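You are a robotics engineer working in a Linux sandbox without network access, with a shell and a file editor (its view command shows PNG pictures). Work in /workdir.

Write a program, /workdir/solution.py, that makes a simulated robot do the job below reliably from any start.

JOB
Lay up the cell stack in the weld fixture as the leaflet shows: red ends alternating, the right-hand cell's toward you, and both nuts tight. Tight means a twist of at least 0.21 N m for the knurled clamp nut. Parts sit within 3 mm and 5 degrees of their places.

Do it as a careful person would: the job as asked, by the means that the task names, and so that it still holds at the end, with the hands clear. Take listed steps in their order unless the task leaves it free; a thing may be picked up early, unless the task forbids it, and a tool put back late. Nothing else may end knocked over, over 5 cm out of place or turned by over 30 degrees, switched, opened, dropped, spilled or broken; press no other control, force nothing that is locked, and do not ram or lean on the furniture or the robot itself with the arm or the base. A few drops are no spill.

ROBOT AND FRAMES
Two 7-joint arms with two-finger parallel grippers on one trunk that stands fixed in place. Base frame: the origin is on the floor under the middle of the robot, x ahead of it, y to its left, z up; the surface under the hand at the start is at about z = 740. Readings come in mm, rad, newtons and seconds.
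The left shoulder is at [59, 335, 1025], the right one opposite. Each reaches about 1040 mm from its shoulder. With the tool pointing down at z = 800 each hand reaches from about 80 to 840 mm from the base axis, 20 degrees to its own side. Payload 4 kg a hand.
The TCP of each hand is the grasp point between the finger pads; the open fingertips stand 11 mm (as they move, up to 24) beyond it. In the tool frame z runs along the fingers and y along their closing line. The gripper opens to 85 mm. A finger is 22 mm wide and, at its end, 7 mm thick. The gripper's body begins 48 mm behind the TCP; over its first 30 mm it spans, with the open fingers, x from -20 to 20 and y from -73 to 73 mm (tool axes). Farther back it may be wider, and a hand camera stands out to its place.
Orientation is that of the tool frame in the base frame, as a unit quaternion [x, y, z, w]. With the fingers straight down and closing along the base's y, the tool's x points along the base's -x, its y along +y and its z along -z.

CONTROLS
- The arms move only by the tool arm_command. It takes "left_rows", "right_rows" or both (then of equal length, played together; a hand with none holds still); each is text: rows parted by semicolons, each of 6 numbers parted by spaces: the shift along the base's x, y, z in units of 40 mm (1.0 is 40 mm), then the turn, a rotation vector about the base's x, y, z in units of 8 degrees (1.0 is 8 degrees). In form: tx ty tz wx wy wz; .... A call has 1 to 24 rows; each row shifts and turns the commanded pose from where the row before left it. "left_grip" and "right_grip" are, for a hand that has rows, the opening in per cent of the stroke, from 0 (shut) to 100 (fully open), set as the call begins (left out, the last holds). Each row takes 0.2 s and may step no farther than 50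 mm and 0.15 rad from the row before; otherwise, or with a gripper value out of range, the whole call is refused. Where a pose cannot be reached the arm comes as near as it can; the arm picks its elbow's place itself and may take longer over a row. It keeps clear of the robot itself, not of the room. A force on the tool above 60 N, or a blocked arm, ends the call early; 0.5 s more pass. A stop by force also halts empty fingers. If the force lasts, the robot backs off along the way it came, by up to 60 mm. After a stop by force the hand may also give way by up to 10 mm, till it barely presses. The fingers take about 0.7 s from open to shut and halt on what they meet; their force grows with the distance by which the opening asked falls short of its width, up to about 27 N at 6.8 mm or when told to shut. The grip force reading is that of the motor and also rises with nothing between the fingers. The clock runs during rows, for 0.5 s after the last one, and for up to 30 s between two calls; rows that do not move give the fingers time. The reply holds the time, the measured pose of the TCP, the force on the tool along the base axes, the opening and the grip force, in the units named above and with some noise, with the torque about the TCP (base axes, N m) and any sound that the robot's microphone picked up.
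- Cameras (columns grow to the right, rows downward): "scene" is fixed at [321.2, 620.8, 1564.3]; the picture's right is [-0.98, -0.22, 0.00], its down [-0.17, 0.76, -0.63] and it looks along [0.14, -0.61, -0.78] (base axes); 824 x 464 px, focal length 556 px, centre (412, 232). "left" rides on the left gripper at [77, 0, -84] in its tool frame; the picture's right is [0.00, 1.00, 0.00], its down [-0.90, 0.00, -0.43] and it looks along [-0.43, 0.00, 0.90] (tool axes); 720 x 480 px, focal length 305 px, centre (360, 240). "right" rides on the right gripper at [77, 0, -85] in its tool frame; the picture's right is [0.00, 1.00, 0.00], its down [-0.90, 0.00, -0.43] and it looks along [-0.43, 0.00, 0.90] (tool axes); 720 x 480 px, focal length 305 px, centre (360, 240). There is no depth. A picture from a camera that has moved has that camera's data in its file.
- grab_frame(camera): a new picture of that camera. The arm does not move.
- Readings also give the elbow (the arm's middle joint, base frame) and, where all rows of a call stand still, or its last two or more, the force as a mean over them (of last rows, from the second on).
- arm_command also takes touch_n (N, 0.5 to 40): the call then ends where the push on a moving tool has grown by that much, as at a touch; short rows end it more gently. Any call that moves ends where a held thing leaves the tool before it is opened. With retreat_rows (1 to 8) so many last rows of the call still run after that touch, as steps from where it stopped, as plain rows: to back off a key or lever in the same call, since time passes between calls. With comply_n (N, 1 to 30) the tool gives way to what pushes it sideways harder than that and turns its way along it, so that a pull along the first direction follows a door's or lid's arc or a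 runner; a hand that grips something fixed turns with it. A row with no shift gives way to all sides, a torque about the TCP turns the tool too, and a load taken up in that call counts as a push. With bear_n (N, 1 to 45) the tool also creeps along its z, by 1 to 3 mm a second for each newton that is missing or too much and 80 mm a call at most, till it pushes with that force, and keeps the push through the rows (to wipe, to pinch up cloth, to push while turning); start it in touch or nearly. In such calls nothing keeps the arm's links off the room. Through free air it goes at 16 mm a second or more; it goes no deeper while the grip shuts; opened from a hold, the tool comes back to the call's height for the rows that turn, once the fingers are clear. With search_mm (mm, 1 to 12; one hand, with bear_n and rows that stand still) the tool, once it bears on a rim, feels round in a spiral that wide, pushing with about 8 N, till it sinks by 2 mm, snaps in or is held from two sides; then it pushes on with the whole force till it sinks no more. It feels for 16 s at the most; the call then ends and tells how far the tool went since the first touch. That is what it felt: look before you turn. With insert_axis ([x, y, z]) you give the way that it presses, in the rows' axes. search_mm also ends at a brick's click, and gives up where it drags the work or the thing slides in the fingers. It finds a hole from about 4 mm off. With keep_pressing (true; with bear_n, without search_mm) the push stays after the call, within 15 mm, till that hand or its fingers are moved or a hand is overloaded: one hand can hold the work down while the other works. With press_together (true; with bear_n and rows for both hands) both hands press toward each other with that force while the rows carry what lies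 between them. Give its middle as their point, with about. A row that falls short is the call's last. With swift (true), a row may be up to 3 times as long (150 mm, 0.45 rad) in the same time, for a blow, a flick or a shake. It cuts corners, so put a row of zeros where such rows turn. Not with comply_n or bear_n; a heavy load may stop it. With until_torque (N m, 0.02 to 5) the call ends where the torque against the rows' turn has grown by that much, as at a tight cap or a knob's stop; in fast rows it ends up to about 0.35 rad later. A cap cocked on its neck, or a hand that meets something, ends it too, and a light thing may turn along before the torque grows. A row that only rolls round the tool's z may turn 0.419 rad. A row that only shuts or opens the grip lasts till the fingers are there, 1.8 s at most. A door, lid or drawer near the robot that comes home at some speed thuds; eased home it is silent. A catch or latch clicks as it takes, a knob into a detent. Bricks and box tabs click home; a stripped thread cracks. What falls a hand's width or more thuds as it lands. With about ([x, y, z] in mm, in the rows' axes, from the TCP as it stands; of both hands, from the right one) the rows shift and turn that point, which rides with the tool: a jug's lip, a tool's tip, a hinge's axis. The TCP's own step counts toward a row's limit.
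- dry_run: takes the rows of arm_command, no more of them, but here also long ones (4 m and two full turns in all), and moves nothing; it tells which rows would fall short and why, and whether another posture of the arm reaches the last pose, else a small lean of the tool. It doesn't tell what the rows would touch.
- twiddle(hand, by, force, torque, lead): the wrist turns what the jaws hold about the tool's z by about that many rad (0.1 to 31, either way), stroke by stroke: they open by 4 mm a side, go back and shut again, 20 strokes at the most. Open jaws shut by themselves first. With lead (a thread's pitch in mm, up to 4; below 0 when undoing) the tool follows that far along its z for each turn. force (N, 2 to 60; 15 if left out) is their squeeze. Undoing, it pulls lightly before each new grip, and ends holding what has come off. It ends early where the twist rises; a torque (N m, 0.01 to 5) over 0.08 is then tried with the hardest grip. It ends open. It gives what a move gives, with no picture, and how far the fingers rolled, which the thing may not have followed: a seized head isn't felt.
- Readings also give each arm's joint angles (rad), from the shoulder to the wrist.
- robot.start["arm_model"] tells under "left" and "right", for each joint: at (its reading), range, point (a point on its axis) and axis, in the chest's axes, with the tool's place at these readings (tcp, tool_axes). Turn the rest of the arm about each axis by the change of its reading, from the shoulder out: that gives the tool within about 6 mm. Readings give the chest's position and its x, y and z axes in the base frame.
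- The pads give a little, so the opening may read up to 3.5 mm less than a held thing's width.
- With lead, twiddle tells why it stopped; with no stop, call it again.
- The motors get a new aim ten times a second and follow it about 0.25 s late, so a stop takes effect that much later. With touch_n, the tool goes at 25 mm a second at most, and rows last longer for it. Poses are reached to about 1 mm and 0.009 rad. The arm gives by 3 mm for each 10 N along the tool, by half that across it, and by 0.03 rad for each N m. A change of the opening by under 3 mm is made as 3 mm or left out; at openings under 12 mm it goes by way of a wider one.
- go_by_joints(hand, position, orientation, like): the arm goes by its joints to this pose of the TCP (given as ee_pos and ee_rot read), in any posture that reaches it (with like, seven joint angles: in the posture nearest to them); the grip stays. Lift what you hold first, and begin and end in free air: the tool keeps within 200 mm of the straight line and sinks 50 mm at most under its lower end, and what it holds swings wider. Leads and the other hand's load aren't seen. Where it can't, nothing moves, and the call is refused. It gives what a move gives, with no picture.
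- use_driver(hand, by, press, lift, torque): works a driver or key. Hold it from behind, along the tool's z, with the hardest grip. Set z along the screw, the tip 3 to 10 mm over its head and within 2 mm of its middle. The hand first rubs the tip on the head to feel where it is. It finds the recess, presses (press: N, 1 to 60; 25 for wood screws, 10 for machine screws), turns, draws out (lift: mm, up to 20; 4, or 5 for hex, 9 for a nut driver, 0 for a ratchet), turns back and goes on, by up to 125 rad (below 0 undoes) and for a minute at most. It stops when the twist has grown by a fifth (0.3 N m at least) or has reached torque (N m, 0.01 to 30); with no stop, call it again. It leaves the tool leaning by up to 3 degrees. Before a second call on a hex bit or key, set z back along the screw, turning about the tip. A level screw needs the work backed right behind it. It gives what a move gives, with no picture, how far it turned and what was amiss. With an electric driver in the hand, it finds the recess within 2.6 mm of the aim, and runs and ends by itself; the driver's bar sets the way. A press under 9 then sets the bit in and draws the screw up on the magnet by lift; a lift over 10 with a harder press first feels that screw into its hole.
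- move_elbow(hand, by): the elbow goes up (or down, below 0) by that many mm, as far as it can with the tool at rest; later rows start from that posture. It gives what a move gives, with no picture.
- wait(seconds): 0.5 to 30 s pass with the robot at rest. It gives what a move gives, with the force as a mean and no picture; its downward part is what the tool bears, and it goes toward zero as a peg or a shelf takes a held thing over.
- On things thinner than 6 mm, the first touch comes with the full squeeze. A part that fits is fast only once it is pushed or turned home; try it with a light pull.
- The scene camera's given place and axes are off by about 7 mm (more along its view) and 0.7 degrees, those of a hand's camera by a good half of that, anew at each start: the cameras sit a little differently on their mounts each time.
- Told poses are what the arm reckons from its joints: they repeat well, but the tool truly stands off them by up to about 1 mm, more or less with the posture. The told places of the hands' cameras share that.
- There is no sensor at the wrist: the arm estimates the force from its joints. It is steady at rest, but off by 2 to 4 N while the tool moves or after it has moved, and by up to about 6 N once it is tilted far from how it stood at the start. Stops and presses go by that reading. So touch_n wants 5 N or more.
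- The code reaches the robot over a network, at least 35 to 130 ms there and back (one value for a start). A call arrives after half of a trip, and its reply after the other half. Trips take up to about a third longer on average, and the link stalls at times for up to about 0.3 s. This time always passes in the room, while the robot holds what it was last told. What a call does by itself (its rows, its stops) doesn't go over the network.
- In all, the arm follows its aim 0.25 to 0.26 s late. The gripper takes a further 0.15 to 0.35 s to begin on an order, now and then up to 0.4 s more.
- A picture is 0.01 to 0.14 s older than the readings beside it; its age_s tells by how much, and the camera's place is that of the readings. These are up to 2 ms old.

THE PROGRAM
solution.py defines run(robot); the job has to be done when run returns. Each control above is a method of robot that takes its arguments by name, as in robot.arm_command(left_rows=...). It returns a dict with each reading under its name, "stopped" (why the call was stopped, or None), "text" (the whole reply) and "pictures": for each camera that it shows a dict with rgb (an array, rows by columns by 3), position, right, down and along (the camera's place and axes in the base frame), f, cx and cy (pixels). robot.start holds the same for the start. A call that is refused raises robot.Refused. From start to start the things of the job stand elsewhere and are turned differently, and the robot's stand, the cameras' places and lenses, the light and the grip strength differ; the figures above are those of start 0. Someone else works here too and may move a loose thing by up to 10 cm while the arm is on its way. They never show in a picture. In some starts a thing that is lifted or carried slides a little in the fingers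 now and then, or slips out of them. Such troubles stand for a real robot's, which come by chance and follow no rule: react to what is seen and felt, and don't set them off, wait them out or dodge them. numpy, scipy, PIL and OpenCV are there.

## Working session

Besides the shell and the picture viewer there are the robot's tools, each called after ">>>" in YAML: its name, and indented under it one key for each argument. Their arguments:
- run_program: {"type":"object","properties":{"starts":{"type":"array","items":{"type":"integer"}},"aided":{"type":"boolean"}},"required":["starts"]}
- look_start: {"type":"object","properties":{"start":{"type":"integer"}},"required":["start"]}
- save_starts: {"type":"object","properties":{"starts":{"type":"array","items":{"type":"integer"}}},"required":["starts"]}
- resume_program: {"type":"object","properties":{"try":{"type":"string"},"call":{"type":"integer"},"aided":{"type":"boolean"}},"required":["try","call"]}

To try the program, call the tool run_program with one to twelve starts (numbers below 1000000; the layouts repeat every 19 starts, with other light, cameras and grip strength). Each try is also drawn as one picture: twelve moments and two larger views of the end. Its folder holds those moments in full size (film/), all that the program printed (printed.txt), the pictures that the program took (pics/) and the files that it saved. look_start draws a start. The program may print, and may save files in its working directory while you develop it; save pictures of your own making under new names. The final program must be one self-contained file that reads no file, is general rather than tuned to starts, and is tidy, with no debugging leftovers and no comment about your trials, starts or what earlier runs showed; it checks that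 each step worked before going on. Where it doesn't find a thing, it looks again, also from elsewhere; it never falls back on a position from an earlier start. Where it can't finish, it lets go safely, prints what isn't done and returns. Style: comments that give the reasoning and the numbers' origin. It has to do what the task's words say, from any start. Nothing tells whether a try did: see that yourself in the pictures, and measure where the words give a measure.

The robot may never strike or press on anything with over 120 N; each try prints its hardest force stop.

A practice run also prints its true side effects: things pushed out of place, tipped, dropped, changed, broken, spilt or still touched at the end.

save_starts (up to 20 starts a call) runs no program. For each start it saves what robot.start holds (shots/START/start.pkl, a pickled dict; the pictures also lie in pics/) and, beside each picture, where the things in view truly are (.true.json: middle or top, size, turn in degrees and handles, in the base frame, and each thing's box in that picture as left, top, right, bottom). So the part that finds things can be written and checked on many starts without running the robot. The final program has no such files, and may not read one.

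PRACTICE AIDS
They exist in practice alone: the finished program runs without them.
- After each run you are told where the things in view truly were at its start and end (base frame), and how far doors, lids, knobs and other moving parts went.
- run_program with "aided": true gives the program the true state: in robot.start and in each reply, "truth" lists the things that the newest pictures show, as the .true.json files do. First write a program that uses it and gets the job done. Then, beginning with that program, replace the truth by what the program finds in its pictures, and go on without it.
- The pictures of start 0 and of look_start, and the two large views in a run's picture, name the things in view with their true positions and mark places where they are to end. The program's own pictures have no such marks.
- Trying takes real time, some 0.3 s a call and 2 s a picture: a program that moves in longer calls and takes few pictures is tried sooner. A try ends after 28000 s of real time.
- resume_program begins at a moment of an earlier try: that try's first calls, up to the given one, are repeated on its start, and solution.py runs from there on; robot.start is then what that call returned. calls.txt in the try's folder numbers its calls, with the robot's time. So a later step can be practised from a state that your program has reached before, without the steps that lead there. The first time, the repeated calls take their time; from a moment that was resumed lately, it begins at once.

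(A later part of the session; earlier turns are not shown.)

```bash
cd /workdir/dev; cat p80*.py
```

```text
# ---------------------------------------------------------------- the job

class Job:
    def __init__(self, robot):
        self.robot = robot
        self.hands = [Hand(robot, 'right'), Hand(robot, 'left')]
        self.bench = Bench()
        self.places = make_steps()
        self.fixture = None
        self.busy = None        # the hand that is out over the bench
        self.move = None        # the move that it is making

    # ------------------------------------------------------------ looking round

    def park(self, hand):
        hand.travel(stance([330, 400 * hand.sign, 1050, 0, 0, 50 * hand.sign]), OPEN)

    def use(self, hand):
        """Only one hand is over the bench at a time."""
        for other in self.hands:
            if other is not hand and self.busy in (other, None):
                self.park(other)
        self.busy = hand

    def look(self, hand, target, height, yaw, lean=0.0):
        """A picture of a point. It is of use even if the arm doesn't quite get there."""
        self.use(hand)
        with contextlib.suppress(Trouble):
            hand.travel(hand.overlooking(target, height, yaw, lean), OPEN)
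        return hand.picture()

    def spot_fixture(self, views):
        """The fixture's rough pose from these pictures, or else from new ones of the bench."""
        stations = [(hand, np.array([x, 150 * hand.sign, BENCH_Z])) for x in (550, 400, 700) for hand in self.hands]
        while True:
            found = [one for view in views for one in guesses(view, FIXTURE, BENCH_Z, np.arange(-28, 29, 4), 1)]
            log('spot', [(round(s, 2), show(T)) for s, T in found])  # dbg
            if found:
                return max(found, key=lambda one: one[0])[1]
            if not stations:
                raise Trouble('the weld fixture is not to be seen')
            views = [self.look(*stations.pop(0), 380, 0)]

    def calibrate(self, hand, T):
        """Measures a hand's camera against the fixture, seen from three sides. A right fit
        meets about 0.7 of the edges."""
        for turn in (0, 15, 30):
            views = [self.look(hand, carry(T, (0, 0, 30)), 260, hand.sign * (yaw + turn), lean)
                     for yaw, lean in ((5, 15), (90, 0), (180, -20))]
            errors, T, quality = calibrate(views, self.spot_fixture(views[::-1][:1 + turn]))
            log('calibrated', hand.side, errors, quality, show(T))  # dbg
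            if quality > 0.5:
                break
        else:
            raise Trouble('the weld fixture could not be measured')
        if self.fixture is None:
            self.fixture = Thing(FIXTURE, pose((*T[:2, 3], BENCH_Z), yaw_of(T)), loose=False)
            self.bench.things.append(self.fixture)
        hand.errors = np.r_[errors, self.fixture.pose[:3, 3] - T[:3, 3]]
        for view in views:
            view.correct(hand.errors)
        return views

    def sweep(self, hand, turn=0):
        """Pictures of a hand's half of the bench: behind the fixture, the rack, and the front."""
        s, middle = hand.sign, self.fixture.pose[:3, 3]
        back, front = ((200, 420), (420, 170)) if s > 0 else ((0, -260), (-290, -60))
        stations = [((120, y, 0), 320, 180 - turn, -22) for y in back] + [((40, 270 * s, 50), 290, 5 + turn, 0)]
        stations += [((-150, y, 0), 320, 5 + turn, -8) for y in front]
        return [self.look(hand, middle + at, height, s * yaw, lean) for at, height, yaw, lean in stations]

    def survey(self):
        T = self.spot_fixture([View(self.robot.start['pictures'][hand.side], OPEN, hand.errors) for hand in self.hands])
        views = []
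        for hand in self.hands:
            views += self.calibrate(hand, T) + self.sweep(hand)
            T = self.fixture.pose
        self.bench.take_in(views)
        self.bench.add_leaflet(T)
        for hand in self.hands:
            hand.far_x = T[0, 3] + 120

    def search(self, kind):
        """Looks for a missing thing: from three sides where one was lost, then all over the bench."""
        near = self.bench.lost.get(kind, self.fixture.pose[:3, 3])
        hands = sorted(self.hands, key=lambda hand: norm(hand.shoulder - near))
        looks = itertools.chain(([self.look(hands[0], near, 280, hands[0].sign * yaw)] for yaw in (5, 95, 185)),
                                (self.sweep(hand, turn) for turn in (0, 70) for hand in hands))
        for views in looks:
            self.bench.take_in(views)
            if len(self.bench.of(kind)) == kind.count:
                return

    # ------------------------------------------------------------ taking up

    def inspect(self, move):
        """Looks at a thing from close above. Gives the picture, if all there is as was planned for."""
        hand, thing = move.hand, move.thing
        before, known = thing.pose, list(self.bench.things)
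        yaw = hand.numbers(pick_pose(hand, move.grasp, before))[5]
        # From a little to one side, a tall thing shows its face, and with that its lean.
        aside = pose(yaw=yaw)[:3, 1] * (55 if thing.kind.height > 50 else 0)
        aside *= np.sign(aside @ (hand.shoulder - thing.top))
        view = self.look(hand, thing.top + aside, 200, yaw, min(max(move.grasp.lean, -12), 12))
        self.bench.check(view, thing)
        self.bench.take_in([view])
        change = inv(before) @ thing.pose
        log('  inspect', self.bench.things == known, show(change))  # dbg
        return view if self.bench.things == known and norm(change[:3, 3]) < 5 and norm(turn_of(change)) < 5 else None

    def pick(self, move, view):
        hand, grasp, thing = move.hand, move.grasp, move.thing
        kind = thing.kind
        over = (kind.height - grasp.low + 8) * Z
        hand.travel(shifted(pick_pose(hand, grasp, thing.pose), over), opening(grasp.width, PICK_PLAY))
        close = hand.picture()
        T, (_, edges) = settle([view, close], kind, thing.pose, loose_spread(kind), 2.5, self.bench.others(thing))
        log('  hover', round(edges, 2), round(colour_at(close, kind, T, True), 2), show(inv(thing.pose) @ T), show(T))  # dbg
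        if edges * colour_at(close, kind, T, alone=True) < 0.25:
            raise Trouble('the %s is no longer where it was' % kind.name)
        thing.pose = move.origin = T
        tool = pick_pose(hand, grasp, T)
        hand.move(shifted(tool, over - 3 * Z))
        if hand.feel(tool) and hand.tool[2, 3] > tool[2, 3] + 2.5:
            thing.snags.append(yaw_of(tool))
            raise Trouble('the fingers met something beside the %s' % kind.name)
        hand.grip(0)
        log('  gripped', hand.width, hand.reply[hand.side + '_finger_force'], hand.force, show(inv(tool) @ hand.tool))  # dbg
        # The reading may be up to 3.5 mm under a held thing's width.
        if not max(grasp.width - 4, 0.5) < hand.width < grasp.width + 2.5:
            thing.snags.append(yaw_of(tool))
            hand.grip(opening(grasp.width, PICK_PLAY))
            raise Trouble('the fingers did not shut on the %s as they should' % kind.name)
        # The pads square the thing up, so only its place and its pitch between them are left open.
        T = inv(T @ grasp.frame) @ hand.tool
        hand.hold = grasp.frame @ pose((T[0, 3], 0, T[2, 3]), pitch=math.degrees(math.atan2(-T[0, 2], -T[2, 2]))) @ DOWN
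        hand.load, hand.held_width, thing.loose = thing, hand.width, False
        note('gripped', move, hand.picture())  # dbg
        hand.move(shifted(hand.aim, 30 * Z), 10.0)

    # ------------------------------------------------------------ setting down

    def gauge(self, move, view):
        """Measures how the thing sits in the fingers."""
        hand, thing = move.hand, move.thing
        T = held_pose(view, thing.kind, thing.pose, move.grasp.frame)
        log('  in hand', show(inv(thing.pose @ move.grasp.frame) @ T @ move.grasp.frame), 'w', hand.width)  # dbg
        note('gauge', move, view, out=T)  # dbg
        thing.pose, hand.hold = T, inv(T) @ view.tool

    def sight(self, move):
        """Takes a picture, and from it measures both the thing and its goal, so that the
        camera's and the arm's errors drop out. The busbars go by the carrier's windows."""
        view = move.hand.picture()
        # Close over the comb, a sheet's foot can't be told from the slot behind it.
        if move.thing.kind not in SHEETS:
            self.gauge(move, view)
        anchor = self.bench.of(CARRIER)[0] if move.thing.kind in BUSBARS else self.fixture
        T, (edges,) = settle([view], anchor.kind, anchor.pose, (1, 1, 1, 0.1, 0.1, 0.2), 2, self.bench.others(anchor),
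                             pose(carry(anchor.pose, (0, 0, 60 * (anchor.kind is FIXTURE)))))
        seen = T @ inv(self.fixture.pose @ pose((0, 0, CARRIER_Z * (anchor.kind is CARRIER)))) @ move.goal
        log('  anchor', round(edges, 2), show(inv(move.goal) @ seen), 'miss', show(inv(seen) @ move.thing.pose))  # dbg
        return seen

    def let_go(self, move, T):
        """Opens the fingers from a thing that is to rest at T, and draws them up off it."""
        hand, thing = move.hand, move.thing
        thing.pose, hand.load = T, None
        hand.grip(opening(move.grasp.width, PUT_PLAY))
        hand.move(shifted(hand.aim, (thing.kind.height - move.grasp.low + 10) * Z), 8.0)

    def set_down(self, move, T):
        """Stands a thing on the mat, or back in its rack, and lets go when that bears it."""
        hand = move.hand
        hand.travel(shifted(T @ hand.hold, 45 * Z))
        self.gauge(move, hand.picture())
        hand.move(shifted(T @ hand.hold, 35 * Z))
        hand.feel(shifted(T @ hand.hold, -4 * Z))
        log('  set down', show(inv(T) @ hand.tool @ inv(hand.hold)), hand.force)  # dbg
        self.let_go(move, T)
        move.thing.loose = True

    def line_up(self, move, offset):
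        """Brings the thing to just over its guides, and gives its goal as seen from there."""
        hand, entry = move.hand, move.place.entry
        # A sheet first stops where the camera sees its foot against the fixture's plain floor.
        first = (move.goal @ move.grasp.frame)[:3, :3] @ ((35, 0, 30) if move.thing.kind in SHEETS else (0, 0, 20))
        hand.travel(shifted(move.goal @ hand.hold, first + entry * Z))
        self.gauge(move, hand.picture())
        seen = shifted(move.goal, offset)
        # Small moves end up to 1 mm off, so it closes in till one ends well.
        for height in (12, 8, 5, 3):
            hand.move(shifted(seen @ hand.hold, (entry + height) * Z))
            seen = shifted(self.sight(move), offset)
            miss = inv(seen) @ move.thing.pose
            if height < 12 and norm(miss[:2, 3]) < 0.5 and tilt_of(miss) < 0.5:
                break
        return seen

    def insert(self, move):
        """Feeds a thing into its place by feel. If it catches, it is lifted, measured again and
        tried a little to one side."""
        hand, place, kind = move.hand, move.place, move.thing.kind
        obstacles = solids(self.bench.others(move.thing))
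        for dx, dy in ((0, 0), (0, 0), (0, 0.8), (0, -0.8), (1, 0), (-1, 0)):
            seen = self.line_up(move, (dx, dy, 0))
            # Beside a neighbour the fingers can't follow a cell to the floor; it slides the last bit.
            short = next((z for z in range(25) if clearance(shifted(move.goal @ hand.hold, z * Z), move.grasp.width,
                                                            PUT_PLAY, obstacles) > 1), 25) * (kind is CELL)
            hand.feel(shifted(seen @ hand.hold, (short or -3) * Z), 8.0)
            left = (inv(seen) @ hand.tool @ inv(hand.hold))[2, 3]
            log('  fed', bool(hand.reply['stopped']), 'short', short, show(inv(seen) @ hand.tool @ inv(hand.hold)), hand.force)  # dbg
            if left < short + min(place.entry / 2, 6):
                break
            log('  CAUGHT'); hand.picture()  # dbg
            hand.move(shifted(hand.aim, (place.entry + 20 - left) * Z), 8.0)
        else:
            raise Trouble('the %s did not go in' % place.name)
        place.thing = move.thing
        if kind is NUT:
            self.tighten(move)
        self.let_go(move, shifted(move.goal, -place.thread * Z))

    def twiddle(self, hand, by, torque):
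        """Turns a nut down, and tells whether the twist rose. The stud is M8, so 1.25 mm a turn."""
        hand.note(self.robot.twiddle(hand=hand.side, by=by, force=20, torque=torque, lead=1.25))
        hand.aim = hand.tool
        log('  twiddle', torque, hand.reply.get('fingers rolled'), hand.reply['stopped'], hand.numbers(hand.aim))  # dbg
        return bool(hand.reply['stopped'])

    def tighten(self, move):
        """Spins a nut down till it stops twice running at 0.3 N m. As the wrist's reading of a twist
        can be 0.2 N m off, it then gets a last turn up to 0.45 N m or till the pads slip."""
        hand, stops = move.hand, []
        hand.load = None
        tight = shifted(move.goal @ move.grasp.pose, -move.place.thread * Z)
        while len(stops) < 8 and stops[-2:] != [True, True]:
            stops.append(self.twiddle(hand, 31, 0.3))
            # The open fingers go back onto the stud's axis, 3 mm up for the turns of the next call.
            level = pose(tight[:3, 3] + 3 * Z, yaw_of(hand.aim)) @ DOWN
            hand.follow([hand.aim, level, level])
        self.twiddle(hand, 1.5, 0.45)
        hand.unwind()

    def press(self, move):
        """Pushes a thing that stands proud down into its guides, one finger each side of its middle."""
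        hand, thing = move.hand, move.thing
        tools = [thing.pose @ pose((0, 0, thing.kind.height + fingertip(45)), move.grasp.yaw + turn) @ DOWN
                 for turn in (90, -90)]
        tool = min(tools, key=lambda tool: strain(hand, tool, thing.kind))
        hand.travel(shifted(tool, 8 * Z), 45)
        hand.feel(shifted(tool, (move.goal[2, 3] - thing.pose[2, 3] - 4) * Z), 14.0)
        hand.move(shifted(hand.aim, 25 * Z))

    def seated(self, hand, place):
        """Looks whether a thing sits in its place, and measures it."""
        thing = place.thing
        seat = min(place.seats(self.fixture.pose), key=lambda T: norm(turn_of(inv(T) @ thing.pose)))
        yaw = hand.numbers(hand.aim)[5]
        views = [self.look(hand, thing.top + pose(yaw=yaw)[:3, 1] * aside, 170, yaw) for aside in (-45, 45)]
        return self.bench.seated(views, thing, seat, place.entry + place.thread)

    def confirm(self, move):
        """Checks a thing in its place, and helps it home if it stands proud. If it doesn't get
        there, it counts as loose again."""
        place, thing = move.place, move.thing
        for attempt in range(3):
            if self.seated(move.hand, place):
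                return
            over = norm(thing.pose[:2, 3] - move.goal[:2, 3]) < 4
            if thing not in self.bench.things or not over or thing.kind in BUSBARS or attempt == 2:
                break
            if thing.kind is NUT:
                move.hand.travel(thing.pose @ move.grasp.pose, opening(move.grasp.width, PICK_PLAY))
                self.tighten(move)
            else:
                self.press(move)
        place.thing, thing.loose = None, True
        raise Trouble('the %s does not sit right' % place.name)

    # ------------------------------------------------------------ the steps

    def choose(self, moves):
        """The cheapest of the moves that the arm's joints allow."""
        for move in sorted(moves, key=lambda move: move.cost)[:12]:
            hand, take, leave = move.hand, pick_pose(move.hand, move.grasp, move.thing.pose), move.goal @ move.grasp.pose
            self.use(hand)
            over = shifted(leave, (move.place.entry + 15 if move.place else 15) * Z)
            if hand.allows([hand.aloft(take), take, hand.aloft(take), hand.aloft(leave), over, leave]):
                return move
            log('  not allowed', hand.side, hand.numbers(take), hand.numbers(leave))  # dbg
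        return None

    def plan(self, place):
        """The next move toward filling a place."""
        known = self.hands, self.bench, self.fixture.pose
        if place is self.places[0]:
            for thing in hemmed_in(*known, self.places):
                move = self.choose(staging_moves(*known, thing, next(p for p in self.places if p.kind is thing.kind)))
                if move:
                    return move
        if not self.bench.loose(place.kind):
            self.search(place.kind)
        things = self.bench.loose(place.kind)
        if not things:
            raise Trouble('no %s was found standing on the bench' % place.kind.name)
        moves = [move for thing in things for move in direct_moves(*known, thing, place)]
        # A move by way of a free spot takes longer, so it is weighed only where the direct ones are awkward.
        move = self.choose([move for move in moves if move.cost < AWKWARD])
        move = move or self.choose([move for move in moves if move.cost >= AWKWARD]
                                   + [move for thing in things for move in staging_moves(*known, thing, place)])
        if not move:
            raise Trouble('no %s can be reached' % place.kind.name)
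        return move

    def advance(self, place):
        """Makes one move toward filling a place."""
        move = self.move = self.plan(place)
        log(place.name, 'direct' if move.place else 'STAGE ' + move.thing.kind.name, move.hand.side, 'cost %.1f' % move.cost, 'grasp', move.grasp.yaw, move.grasp.lean, move.grasp.low, show(move.thing.pose), '->', show(move.goal))  # dbg
        view = self.inspect(move)
        if view:
            self.pick(move, view)
            if move.place:
                self.insert(move)
                self.confirm(move)
            else:
                self.set_down(move, move.goal)

    def free_hand(self):
        """After a trouble: what is still held goes back where it came from, and what has left the
        fingers will have to be found again."""
        hand = self.busy
        if hand.load and not hand.lost_load():
            with contextlib.suppress(Trouble):
                self.set_down(self.move, self.move.origin)
        if hand.load and hand.lost_load():
            hand.load.pose = hand.tool @ inv(hand.hold)
            self.bench.forget(hand.load)
            hand.load = None

    def do(self):
        self.survey()
        for place in self.places:
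            for _ in range(10):
                if not place.thing:
                    snapshot(self)  # dbg
                    try:
                        self.advance(place)
                    except Trouble as trouble:
                        print('Trouble:', trouble)
                        log('TROUBLE', trouble)  # dbg
                        place.troubles += 1
                        self.free_hand()
                        if place.troubles > 2: raise  # dbg
            if not place.thing:
                raise Trouble('the %s is not in its place' % place.name)
        self.park(self.busy)
        print('Done.')


def run(robot):
    robot = Recorder(robot)  # dbg
    try:
        Job(robot).do()
    except Trouble as trouble:
        print('Not done:', trouble)
    finally:  # dbg
        robot.save()  # dbg
```

```bash
cd /workdir/dev; cat p90*.py build.py mkresume.py; ls; ls ../runs
```

```text
import pickle, sys, time  # dbg
np.set_printoptions(precision=2, suppress=True, linewidth=200)
CALLS = [0, 0.0]
LOG, FITS, NOTES, PICS = [], [], [], [0, None]
def log(*a):
    if LOG: print('[%d %.0fs]' % tuple(CALLS), *a, file=LOG[0], flush=True)
    else: print('[%d %.0fs]' % tuple(CALLS), *a)
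_i0, _c0, _s0 = View.__init__, View.correct, settle
def _vinit(s, p, w, e): s.raw = (dict({k: v for k, v in p.items() if k != 'rgb'}, n=p.get('n', PICS[0])), w); s.truth = PICS[1]; _i0(s, p, w, e)
def _vcorr(s, e): s.err = np.array(e); _c0(s, e)
View.__init__, View.correct = _vinit, _vcorr
def settle(views, kind, T, spread, reach, others=(), about=None):
    out = _s0(views, kind, T, spread, reach, others, about); f = sys._getframe(1)
    while f.f_code.co_name in ('best_fit', 'refit', '<listcomp>', '<genexpr>'): f = f.f_back
    if LOG and f.f_code.co_name != 'sightings':
        FITS.append(dict(call=CALLS[0], by=f.f_code.co_name, views=[(*v.raw, v.err) for v in views], kind=kind.name, T=T, out=out[0], score=out[1], others=[(k.name, P) for k, P in others], about=about, spread=spread, reach=reach))
    return out
def true_near(truth, kind, T):
    c = carry(T, (0, 0, (kind.height if kind is not CELL else 95) / 2))
    some = [t for t in (truth['things'] if isinstance(truth, dict) else truth or []) if kind.name in t['name']]
    t = min(some, key=lambda t: norm(t['centre'] - c), default=None)
    return (t['centre'] - c, t['tilt'], t['yaw']) if t and norm(t['centre'] - c) < 25 else None
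def note(tag, move, view, **more):
    g, T = move.grasp, move.thing.pose
    NOTES.append(dict(tag=tag, call=CALLS[0], kind=g.kind.name, grasp=gshow(g), frame=g.frame, T=T, view=(*view.raw, view.err), truth=view.truth, **more))
    T = more.get('out', T); t = true_near(view.truth, g.kind, T)
    if t: log('  TRUTH', tag, 'off', (T @ g.frame)[:3, :3].T @ t[0], 'tilt', t[1], 'mine %.1f' % tilt_of(T))
def gshow(g): return '%s side %s w %.0f depth %.1f lean %d' % (g.use, np.round([*g.side[:3, 3], *Rotation.from_matrix(g.side[:3, :3]).as_rotvec(degrees=True)]).astype(int), g.width, g.depth, g.lean)
def show(T): return '(%.2f %.2f %.2f | %.2f %.2f %.2f)' % (*T[:3, 3], *Rotation.from_matrix(T[:3, :3]).as_euler('ZYX', degrees=True)[::-1])
class Recorder:
    def __init__(self, robot):
        self.robot, self.start, self.tape, self.t0 = robot, robot.start, [], time.time()
        self.tape.append(('start', {}, self.thin(robot.start)))
        if type(robot).__name__ != 'Replay': LOG.append(open('log.txt', 'w'))
    def thin(self, r):
        r = dict(r)
        if r.get('pictures'): r['pictures'] = {c: {k: v for k, v in p.items() if k != 'rgb'} for c, p in r['pictures'].items()}
        return r
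    def __getattr__(self, name):
        f = getattr(self.robot, name)
        if name == 'Refused': return f
        def call(**kw):
            try: r = f(**kw)
            except self.robot.Refused as e:
                self.tape.append((name, kw, str(e))); log('REFUSED', name, str(e)[:300]); raise
            self.tape.append((name, kw, self.thin(r))); CALLS[0] += 1; CALLS[1] = r.get('t', CALLS[1])
            if r.get('pictures'): PICS[:] = PICS[0] + 1, r.get('truth')
            extra = [l for l in r['text'].splitlines() if 'sound' in l.lower() or 'heard' in l.lower() or 'microph' in l.lower()]
            if extra or (r.get('stopped') and 'touch_n' not in kw): log('   !!', name, r.get('stopped'), extra)
            return r
        return call
    def save(self):
        if type(self.robot).__name__ != 'Replay': pickle.dump(self.tape, open('tape.pkl', 'wb')); pickle.dump(FITS, open('fits.pkl', 'wb')); pickle.dump(NOTES, open('notes.pkl', 'wb'))
        log('real time', round(time.time() - self.t0), 'cpu', round(time.process_time()))
def state_of(job):
    things = job.bench.things
    return dict(things=[(t.kind.name, t.pose, t.loose) for t in things], bare=np.packbits(job.bench.bare),
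                hands=[(h.errors, h.told_error, h.far_x, h.aim) for h in job.hands], busy=job.hands.index(job.busy),
                places=[things.index(p.thing) if p.thing else None for p in job.places], call=CALLS[0], lost={k.name: v for k, v in job.bench.lost.items()})
def snapshot(job):
    if type(job.robot.robot).__name__ != 'Replay' and not job.busy.load:
        SNAPS[CALLS[0]] = state_of(job); pickle.dump(SNAPS, open('snaps.pkl', 'wb'))
SNAPS = {}
def restore(job, s):
    kinds = {k.name: k for k in (*PARTS, *RACKS, FIXTURE, LEAFLET)}
    for name, T, loose, *_ in s['things']:
        job.bench.things.append(Thing(kinds[name], T, loose))
    job.bench.bare = np.unpackbits(s['bare'])[:job.bench.bare.size].reshape(job.bench.bare.shape).astype(bool)
    for h, v in zip(job.hands, s['hands']): h.errors, h.told_error, h.far_x, h.aim = v
    job.busy, job.fixture = job.hands[s['busy']], job.bench.of(FIXTURE)[0]
    for p, i in zip(job.places, s['places']): p.thing = None if i is None else job.bench.things[i]
    for r, at in zip(RACKS, ((45.6, -260.2, 0), (35.4, 270, 0))):
        if not job.bench.of(r): job.bench.things.append(Thing(r, job.fixture.pose @ pose(at), False))
    job.bench.lost.update({kinds[k]: v for k, v in s.get('lost', {}).items()})
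    job.survey = lambda: None
VERBOSE = False
import glob,sys
final='--final' in sys.argv
parts=sorted(glob.glob('/workdir/dev/p[0-9]*.py'))
src=''.join(open(f).read() for f in parts if not(final and 'dbg' in f))
if final: src=''.join(l for l in src.splitlines(True) if not l.rstrip().endswith('# dbg'))
for extra in sys.argv[1:]:
    if extra!='--final': src+='\n\n'+open('/workdir/dev/'+extra).read()
open('/workdir/solution.py','w').write(src); compile(src,'s','exec'); print(len(src.splitlines()),'lines')
# python3 mkresume.py run call [extra] -> builds solution.py that continues from that snapshot
import sys,pickle,base64,zlib,os,subprocess
name,call=sys.argv[1],int(sys.argv[2]); snapf=f'/workdir/runs/{name}/snaps.pkl'
if os.path.exists(snapf):
    S=pickle.load(open(snapf,'rb'))
    if call not in S: print('have',list(S)); sys.exit(1)
    s=S[call]
else:
    from replay import *
    job,_,ns=replay(name,call); s=state_of(job); pickle.dump({call:s},open(snapf,'wb'))
blob=base64.b64encode(zlib.compress(pickle.dumps(s))).decode()
open('resume_extra.py','w').write(f'''
import base64, zlib
_init = Job.__init__
def _resumed(job, robot):
    _init(job, robot); restore(job, pickle.loads(zlib.decompress(base64.b64decode("{blob}"))))
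Job.__init__ = _resumed
''')
subprocess.run(['python3','build.py','resume_extra.py',*sys.argv[3:]])
base.py
build.py
dimfit.py
dims.py
e1.py
e2.py
e3.py
e4.py
e5.py
ed.py
lib.py
mkresume.py
mont.py
old_p20.txt
p10_core.py
p20_shape.py
p30_kinds.py
p40_view.py
p50_hand.py
p60_bench.py
p65_fallen.py
p70_plan.py
p80_job.py
p90_dbg.py
replay.py
resume_extra.py
t1.py
t10.py
t11.py
t12.py
t13.py
t14.py
t15.py
t2.py
t20.py
t21.py
t22.py
t23.py
t24.py
t25.py
t26.py
t27.py
t28.py
t29.py
t3.py
t30.py
t31.py
t32.py
t33.py
t34.py
t35.py
t36.py
t37.py
t4.py
t5.py
t6.py
t7.py
t8.py
t9.py
tape.py
v0.py
v1.py
002_start9
003_start0
004_start1
005_start11
006_start15
006_start2
006_start8
006_start9
007_start0
008_start0
009_start0
010_start0
011_start0
012_start0
013_start0
014_start0
015_start0
016_start0
017_start0
018_start1
018_start2
018_start3
018_start4
018_start5
018_start7
019_start10
019_start11
019_start12
019_start13
019_start14
019_start15
019_start16
019_start17
019_start2
019_start4
019_start6
019_start8
020_start12
020_start13
020_start2
020_start4
020_start6
020_start8
```

```bash
cd /workdir/dev; cat replay.py t34.py t20.py t28.py lib.py; ls ../runs/020_start2 ../runs/019_start10; tail -30 ../runs/020_start2/log.txt
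```

```text
# replays a recorded try offline with the program that ran it, and keeps the inputs of every fit
from lib import *
import lib,sys,io,contextlib
from PIL import Image
class End(BaseException): pass
class Replay:
    class Refused(Exception): pass
    def __init__(s,run,stop=None):
        s.dir=f'{HERE}/../runs/{run}'; s.tape=pickle.load(open(s.dir+'/tape.pkl','rb')); s.i=0; s.stop=stop
        s.files=sorted((f for f in glob.glob(s.dir+'/pics/*.png') if not os.path.basename(f).startswith('000')),key=lambda f:int(os.path.basename(f).split('_')[0])); s.k=0
        s.start=s.tape[0][2]
        for c,p in s.start['pictures'].items(): p['file']=f'{s.dir}/pics/000_{c}.png'; p['rgb']=rgb(p['file'])
    def __getattr__(s,name):
        def call(**kw):
            s.i+=1
            if s.i>=len(s.tape) or (s.stop and s.i>s.stop): raise End()
            n,k,r=s.tape[s.i]
            if n!=name: print('DIVERGED at',s.i,n,name,file=sys.stderr); raise End()
            if isinstance(r,str): raise s.Refused(r)
            r=dict(r)
            if r.get('pictures'):
                r['pictures']={c:dict(p,rgb=rgb(s.files[s.k]),file=s.files[s.k]) for c,p in r['pictures'].items()}; s.k+=1
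            return r
        return call
def rgb(f): return np.array(Image.open(f).convert('RGB'))
KINDS={k.name:k for k in (*PARTS,*RACKS,FIXTURE,LEAFLET)}
def replay(run,stop=None,current=False,quiet=True):
    ns={}; exec(compile(open(f'{HERE}/../solution.py' if current else f'{HERE}/../runs/{run}/solution.py').read(),'sol','exec'),ns); fits=[]
    V=ns['View']; i0,c0,s0=V.__init__,V.correct,ns['settle']
    def init(s,p,w,e): s.raw=({k:v for k,v in p.items() if k!='rgb'},w); i0(s,p,w,e)
    def corr(s,e): s.err=np.array(e); c0(s,e)
    def settle(views,kind,T,spread,reach,others=(),about=None,**kw):
        out=s0(views,kind,T,spread,reach,others,about,**kw); by=sys._getframe(1).f_code.co_name
        if by=='best_fit': by=sys._getframe(2).f_code.co_name; by=sys._getframe(3).f_code.co_name if by=='refit' else by
        if by not in('<genexpr>','sightings'): fits.append(dict(call=ns['CALLS'][0],by=by,views=[(*v.raw,v.err) for v in views],kind=kind.name,T=T,out=out[0],score=out[1],others=[(k.name,P) for k,P in others],about=about,spread=spread,reach=reach))
        return out
    V.__init__,V.correct,ns['settle']=init,corr,settle
    job=ns['Job'](ns['Recorder'](Replay(run,stop)))
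    with contextlib.redirect_stdout(io.StringIO() if quiet else sys.stdout):
        try: job.do()
        except End: pass
        except ns['Trouble'] as t: print('Trouble',t)
    return job,fits,ns
def fits(run):
    f=f'{HERE}/../runs/{run}/fits.pkl'
    if not os.path.exists(f): pickle.dump(replay(run)[1],open(f,'wb'))
    F=pickle.load(open(f,'rb'))
    for f in F: f['run']=run; f['kind']=KINDS.get(f['kind']); f['others']=[(KINDS[k],P) for k,P in f['others'] if k in KINDS]
    return F
def files(run): return sorted((f for f in glob.glob(f'{HERE}/../runs/{run}/pics/*.png') if not os.path.basename(f).startswith('000')),key=lambda f:int(os.path.basename(f).split('_')[0]))
def view_of(run,p,w,e): return View(dict(p,rgb=rgb(p['file'] if 'n' not in p else files(run)[p['n']-1])),w,e)
def views(f): return [view_of(f['run'],*v) for v in f['views']]
def notes(run):
    N=pickle.load(open(f'{HERE}/../runs/{run}/notes.pkl','rb'))
    for n in N: n['run']=run; n['kind']=KINDS[n['kind']]
    return N
def grid(ims,cols,scale=1):
    im=vs(*[hs(*ims[i:i+cols]) for i in range(0,len(ims),cols)])
    return cv2.resize(im,None,fx=scale,fy=scale,interpolation=cv2.INTER_AREA) if scale!=1 else im
def all_views(run):
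    """lazy: {file number: (side, meta, width, errors, my call number)}"""
    tape=pickle.load(open(f'{HERE}/../runs/{run}/tape.pkl','rb')); S=pickle.load(open(f'{HERE}/../runs/{run}/snaps.pkl','rb'))
    s=S[max(S)]; err=dict(zip(('right','left'),[h[0] for h in s['hands']])); fs=files(run); out={}; k=0; w={'left':85,'right':85}
    n=sum(1 for t in tape[1:] if isinstance(t[2],dict) and t[2].get('pictures')); k=len(fs)-n
    for i,(name,kw,r) in enumerate(tape):
        if not isinstance(r,dict): continue
        for c in w: w[c]=r.get(c+'_width',w[c])
        if i and r.get('pictures'):
            for c,p in r['pictures'].items():
                if c!='scene': out[int(os.path.basename(fs[k]).split('_')[0])]=(c,dict(p,file=fs[k]),w[c],err[c],i,r.get('truth'))
                k+=1
    return out,S
def get_view(A,n): c,p,w,e,i,t=A[n]; v=View(dict(p,rgb=rgb(p['file'])),w,e); v.truth=t; return v
def things_of(s): return [(KINDS[n],T) for n,T,*_ in s['things']]
def triangulate(views,pixels):
    M=np.zeros((3,3)); b=np.zeros(3)
    for v,p in zip(views,pixels):
        d=unit(v.camera[:3,:3]@np.r_[(np.array(p)-v.centre)/v.f,1]); P=np.eye(3)-np.outer(d,d); M+=P; b+=P@v.camera[:3,3]
    return np.linalg.solve(M,b)
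def ortho(v,T,z,xr,yr,s=4):
    """top view of the plane z in frame T; x up, y left"""
    xs=np.arange(xr[1],xr[0],-1/s); ys=np.arange(yr[1],yr[0],-1/s); P=np.stack(np.meshgrid(xs,ys,[z],indexing='ij'),-1)[:,:,0]
    im=np.clip(v.sample(v.project(carry(T,P))),0,255).astype(np.uint8).copy()
    for x in range(int(xr[0])//20*20+20,int(xr[1]),20): r=int((xr[1]-x)*s); cv2.line(im,(0,r),(8,r),(255,255,0)); cv2.putText(im,str(x),(10,r+4),0,.4,(255,255,0))
    for y in range(int(yr[0])//20*20+20,int(yr[1]),20): c=int((yr[1]-y)*s); cv2.line(im,(c,0),(c,8),(255,255,0)); cv2.putText(im,str(y),(c-10,20),0,.4,(255,255,0))
    return im
from replay import *
import lib
def bench_of(s,drop=None):
    b=Bench()
    for n,T,loose,*_ in s['things']: b.things.append(Thing(KINDS[n],T,loose))
    b.bare=np.unpackbits(s['bare'])[:b.bare.size].reshape(b.bare.shape).astype(bool)
    return b
if __name__=='__main__':
  ims=[]; lib.VERBOSE=True
  for run,snap,ns,kind in (('020_start2',184,(160,162,164),SEPARATOR),('019_start10',229,(214,216,218),PLATE)):
    A,S=all_views(run); s=S[min(k for k in S if k>=snap)]; b=bench_of(s); b0=bench_of(S[min(S)])
    sv=[get_view(A,n) for n in sorted(A)[:16]]; t=time.time()
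    for r in RACKS: b0.add_rack(r,sv); b.things.append(b0.things[-1])
    vs_=[get_view(A,n) for n in ns]; t1=time.time()
    sc,T=fallen_sighting(vs_,kind,b,b.things[0].pose[:3,3]+(45,-220,0),180); print(t1-t,time.time()-t1,sc)
    ims+=[overlay(v,[(kind,T,b.others())],2,30) for v in vs_]
  save('../v/m.png',grid(ims,3,.8))
# offline planner test on true layouts
from lib import *
import sys
from t12 import NAMES
class R: pass
for n in (map(int,sys.argv[1:]) if len(sys.argv)>1 else range(19)):
    st,T,F=shot(n); r=R(); r.start=st; hands=[Hand(r,'right'),Hand(r,'left')]
    B=Bench(); B.bare[:]=True; Fp=pose(F); B.things.append(Thing(FIXTURE,Fp,False)); B.things.append(Thing(LEAFLET,pose(F+[205,10,0]),False))
    G=B.GRID[:,:,0]-F
    B.bare&=~((G[...,0]<-255)|((G[...,0]>-45)&(G[...,0]<115)&(G[...,1]>150)&(G[...,1]<390))|((abs(G[...,0]-45)<90)&(G[...,1]<-157)&(G[...,1]>-370))|((abs(G[...,0])<97)&(abs(G[...,1])<117)))
    for t in T:
        k=NAMES[t['name']]; c=np.array(t['centre'],float)
        if k is CELL and c[2]<770: continue
        h={CELL:47,SEPARATOR:40,PLATE:42}.get(k); z=c[2]-h if h else 740
        B.things.append(Thing(k,pose((c[0],c[1],z),t['yaw']+90)))
    print('start',n,F); t0=time.time()
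    places=make_steps(); known=hands,B,Fp
    def say(name,m): print('   ',name,'direct' if m.place else 'STAGE',m.hand.side,'%.1f'%m.cost,m.grasp.yaw,m.grasp.lean,m.grasp.low,show(inv(Fp)@m.thing.pose),show(inv(Fp)@m.goal))
    for t in list(hemmed_in(*known,places)):
        mv=staging_moves(*known,t,next(p for p in places if p.kind is t.kind))
        if not mv: print('   early NONE',t.kind.name); continue
        m=min(mv,key=lambda m:m.cost); say('early '+t.kind.name,m); t.pose=m.goal
    for place in places:
        for i in range(4):
            things=B.loose(place.kind)
            mv=[m for t in things for m in direct_moves(*known,t,place)]
            if not [m for m in mv if m.cost<AWKWARD]: mv+=[m for t in things for m in staging_moves(*known,t,place)]
            if not mv:
                if things: print('   ',place.name,'NONE',[show(inv(Fp)@t.pose) for t in things])
                break
            m=min(mv,key=lambda m:m.cost)
            if not m.place or m.cost>4.5 or len(sys.argv)>1: say(place.name,m)
            m.thing.pose=m.goal
            if m.place:
                m.thing.loose=False; m.thing.pose=shifted(m.goal,-place.thread*Z)
                break
    print('  t',round(time.time()-t0))
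from replay import *
S=pickle.load(open('/workdir/runs/018_start2/snaps.pkl','rb')); s=S[min(S)]
class R: start=pickle.load(open('/workdir/runs/018_start2/tape.pkl','rb'))[0][2]
job=Job(R); restore(job,s)
for t in job.bench.things: print(t.kind.name,show(t.pose))
th=[t for t in job.bench.of(BRIDGE) if t.pose[0,3]>750][0]
for hand in job.hands:
  for g in GRASPS[BRIDGE]:
    if abs(g.twist[0,1])>.01 or abs(g.lean)>30: continue
    T=pick_pose(hand,g,th.pose)
    if strain(hand,T,BRIDGE)>50: continue
    rs=[]
    for o in job.bench.things:
        if o is th: continue
        for w in (g.width,opening(g.width,PICK_PLAY)):
            B=solids([(make_gripper(w),T)])
            for i in range(len(B[0])):
                d=gap(tuple(b[i:i+1] for b in B),solids([(o.kind,o.pose)]),10)
                if d<3: rs.append((round(d,1),o.kind.name[:7],i))
    print(hand.side,g.yaw,g.lean,round(strain(hand,T,BRIDGE),1),[(float(a),b,c) for a,b,c in sorted(rs)[:4]])
import glob, os, pickle, json, time
HERE=os.path.dirname(os.path.abspath(__file__))
for f in sorted(glob.glob(HERE+'/p[0-9]*.py')): exec(compile(open(f).read(),f,'exec'))
np.set_printoptions(precision=2,suppress=True,linewidth=170)
def save(n,im): cv2.imwrite(n,np.ascontiguousarray(im[...,::-1]))
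def vs(*ims):
    w=max(i.shape[1] for i in ims); return np.vstack([np.pad(i,((0,4),(0,w-i.shape[1]),(0,0))) for i in ims])
def hs(*ims):
    w=max(i.shape[0] for i in ims); return np.hstack([np.pad(i,((0,w-i.shape[0]),(0,4),(0,0))) for i in ims])
def overlay(v,items,zoom=2,pad=None,mask=False):
    im=np.clip(v.image,0,255).astype(np.uint8)
    if mask: im[v.open==0]=im[v.open==0]//2+np.uint8([60,0,60])
    im=cv2.resize(im,None,fx=zoom,fy=zoom,interpolation=cv2.INTER_CUBIC); A=[np.zeros((0,2))]
    for shape,T,others in items:
        e=Edges(v,shape,T,2,others); uv=v.project(carry(T,e.points)); A.append(uv)
        met=(e.strength*np.exp(-.5*((e.found-e.across(v,T)[:,None])/.8)**2)).max(1,initial=0)
        for p,m in zip(uv,met): cv2.circle(im,tuple(np.round(((p+.5)*zoom-.5)*16).astype(int)),18,(0,255,0) if m>.4 else (255,0,255),-1,cv2.LINE_AA,4)
    A=np.concatenate(A)
    if pad is not None and len(A):
        lo=np.maximum(A.min(0)-pad,0).astype(int)*zoom; hi=(A.max(0)+pad).astype(int)*zoom; im=im[lo[1]:hi[1],lo[0]:hi[0]]
    return np.ascontiguousarray(im[::-1,::-1])
def shot(n):
    st=pickle.load(open(f'{HERE}/../shots/{n}/start.pkl','rb')); T={}
    for c in ('scene','left','right'):
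        for t in json.load(open(f'{HERE}/../shots/{n}/pics/000_{c}.true.json'))['things']: T[(t['name'],tuple(t['centre']))]=t
    px=[t['centre'] for t in T.values() if t['name']=='pressure plate']; F=np.array([px[0][0]-45,(px[0][1]+px[1][1])/2+261,740])
    return st,list(T.values()),F
../runs/019_start10:
calls.txt
film
film.png
fits.pkl
log.txt
notes.pkl
pics
printed.txt
snaps.pkl
solution.py
tape.pkl

../runs/020_start2:
calls.txt
film
film.png
fits.pkl
log.txt
notes.pkl
pics
printed.txt
snaps.pkl
solution.py
tape.pkl
[73 160s]   TRUTH gauge off [0.21 1.83 1.7 ] tilt 0 mine 0.2
[75 161s]   anchor 0.66 (0.23 -0.03 -0.08 | 0.03 -0.04 0.00) miss (-1.29 -0.40 60.98 | -0.06 0.42 0.18)
[77 162s]   anchor 0.66 (0.32 -0.09 0.04 | 0.05 -0.01 -0.00) miss (0.54 0.27 54.86 | 0.10 -0.14 0.18)
[79 164s]   anchor 0.66 (0.21 0.07 -0.01 | 0.04 -0.01 -0.01) miss (-0.34 -0.08 53.70 | 0.12 -0.15 0.19)
[80 168s]   fed False short 0 (-0.73 -0.05 -1.40 | -0.39 -0.09 -0.35) [ 1.1 -0.2  3.4]
[87 175s]   seated [0.72 0.71] 0.71 (-0.01 -0.48 -0.52 | -0.02 -0.07 -0.19) [0.71 0.7  0.46 0.4  0.37 0.23 0.18 0.18]
[88 175s] left separator direct right cost 2.2 grasp 0 18 58 (693.18 -286.15 744.92 | -1.60 -0.22 0.05) -> (647.82 -35.93 754.00 | 0.00 0.00 0.04)
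[90 179s]   inspect True (-0.29 -0.45 4.26 | 0.48 -0.33 0.19)
[93 182s]   hover 0.63 0.91 (-0.04 0.35 -2.35 | -0.43 0.15 -0.18) (692.86 -286.18 746.83 | -1.55 -0.40 0.06)
[96 187s]   gripped 2.7 37.6 [1.7 0.  0.2] (-0.39 -0.32 -0.11 | 0.19 -0.13 -0.08)
[97 187s]   TRUTH gripped off [-0.14  1.44 -0.6 ] tilt 2 mine 1.8
[102 194s]   held ['0.65', '0.57', '0.51', '0.47'] (0.26 -0.01 -0.78 | -0.00 0.14 0.03)
[102 194s]   in hand (0.09 -0.02 0.03 | -0.00 0.04 0.04) w 2.7
[102 194s]   TRUTH gauge off [-0.47  1.05 -0.57] tilt 1 mine 0.2
[104 196s]   anchor 0.63 (-0.33 -0.01 0.37 | -0.02 0.03 0.01) miss (-0.06 -0.52 59.82 | -0.07 0.14 -0.00)
[106 197s]   anchor 0.62 (-0.14 0.08 0.10 | -0.02 -0.01 -0.00) miss (0.11 0.58 55.71 | 0.06 -0.28 0.02)
[108 198s]   anchor 0.62 (-0.30 0.12 0.04 | -0.01 0.03 0.02) miss (0.84 -0.26 53.47 | 0.11 -0.32 -0.02)
[110 199s]   anchor 0.62 (0.03 0.04 0.20 | -0.01 0.03 0.03) miss (0.01 0.51 50.72 | -0.07 0.17 -0.00)
[111 203s]   fed True short 0 (0.65 0.56 0.57 | -0.11 -0.38 -0.05) [-0.5 -0.4  1.7]
[118 211s]   seated [0.69 0.75] 0.72 (0.77 0.57 -1.50 | -0.02 -0.09 0.04) [0.72 0.7  0.43 0.4  0.36 0.21 0.22 0.17]
[119 211s] right separator direct right cost 3.0 grasp 180 6 58 (693.14 -366.66 744.59 | -1.88 -0.29 -0.01) -> (647.86 -96.59 754.00 | 0.00 0.00 -179.96)
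[122 219s]   inspect True (0.20 -0.08 0.39 | -0.08 0.05 0.08)
[125 222s]   hover 0.73 1.0 (-0.32 0.13 -0.08 | -0.00 0.12 0.10) (693.02 -366.60 744.90 | -1.97 -0.11 0.17)
[128 227s]   gripped 2.7 37.5 [ 0.4 -0.1  0.9] (-0.07 0.59 0.14 | 0.04 0.04 0.17)
[129 227s]   TRUTH gripped off [ 0.94 -1.55  1.41] tilt 2 mine 2.0
[132 232s]    !! arm_command stopped in row 5 (right hand): the held thing left the tool; the commanded pose is now the measured one ['heard: thud']
[132 232s] TROUBLE the separator slipped out of the fingers
[184 331s] TROUBLE no separator was found standing on the bench
[236 433s] TROUBLE no separator was found standing on the bench
[236 433s] real time 413 cpu 102
```

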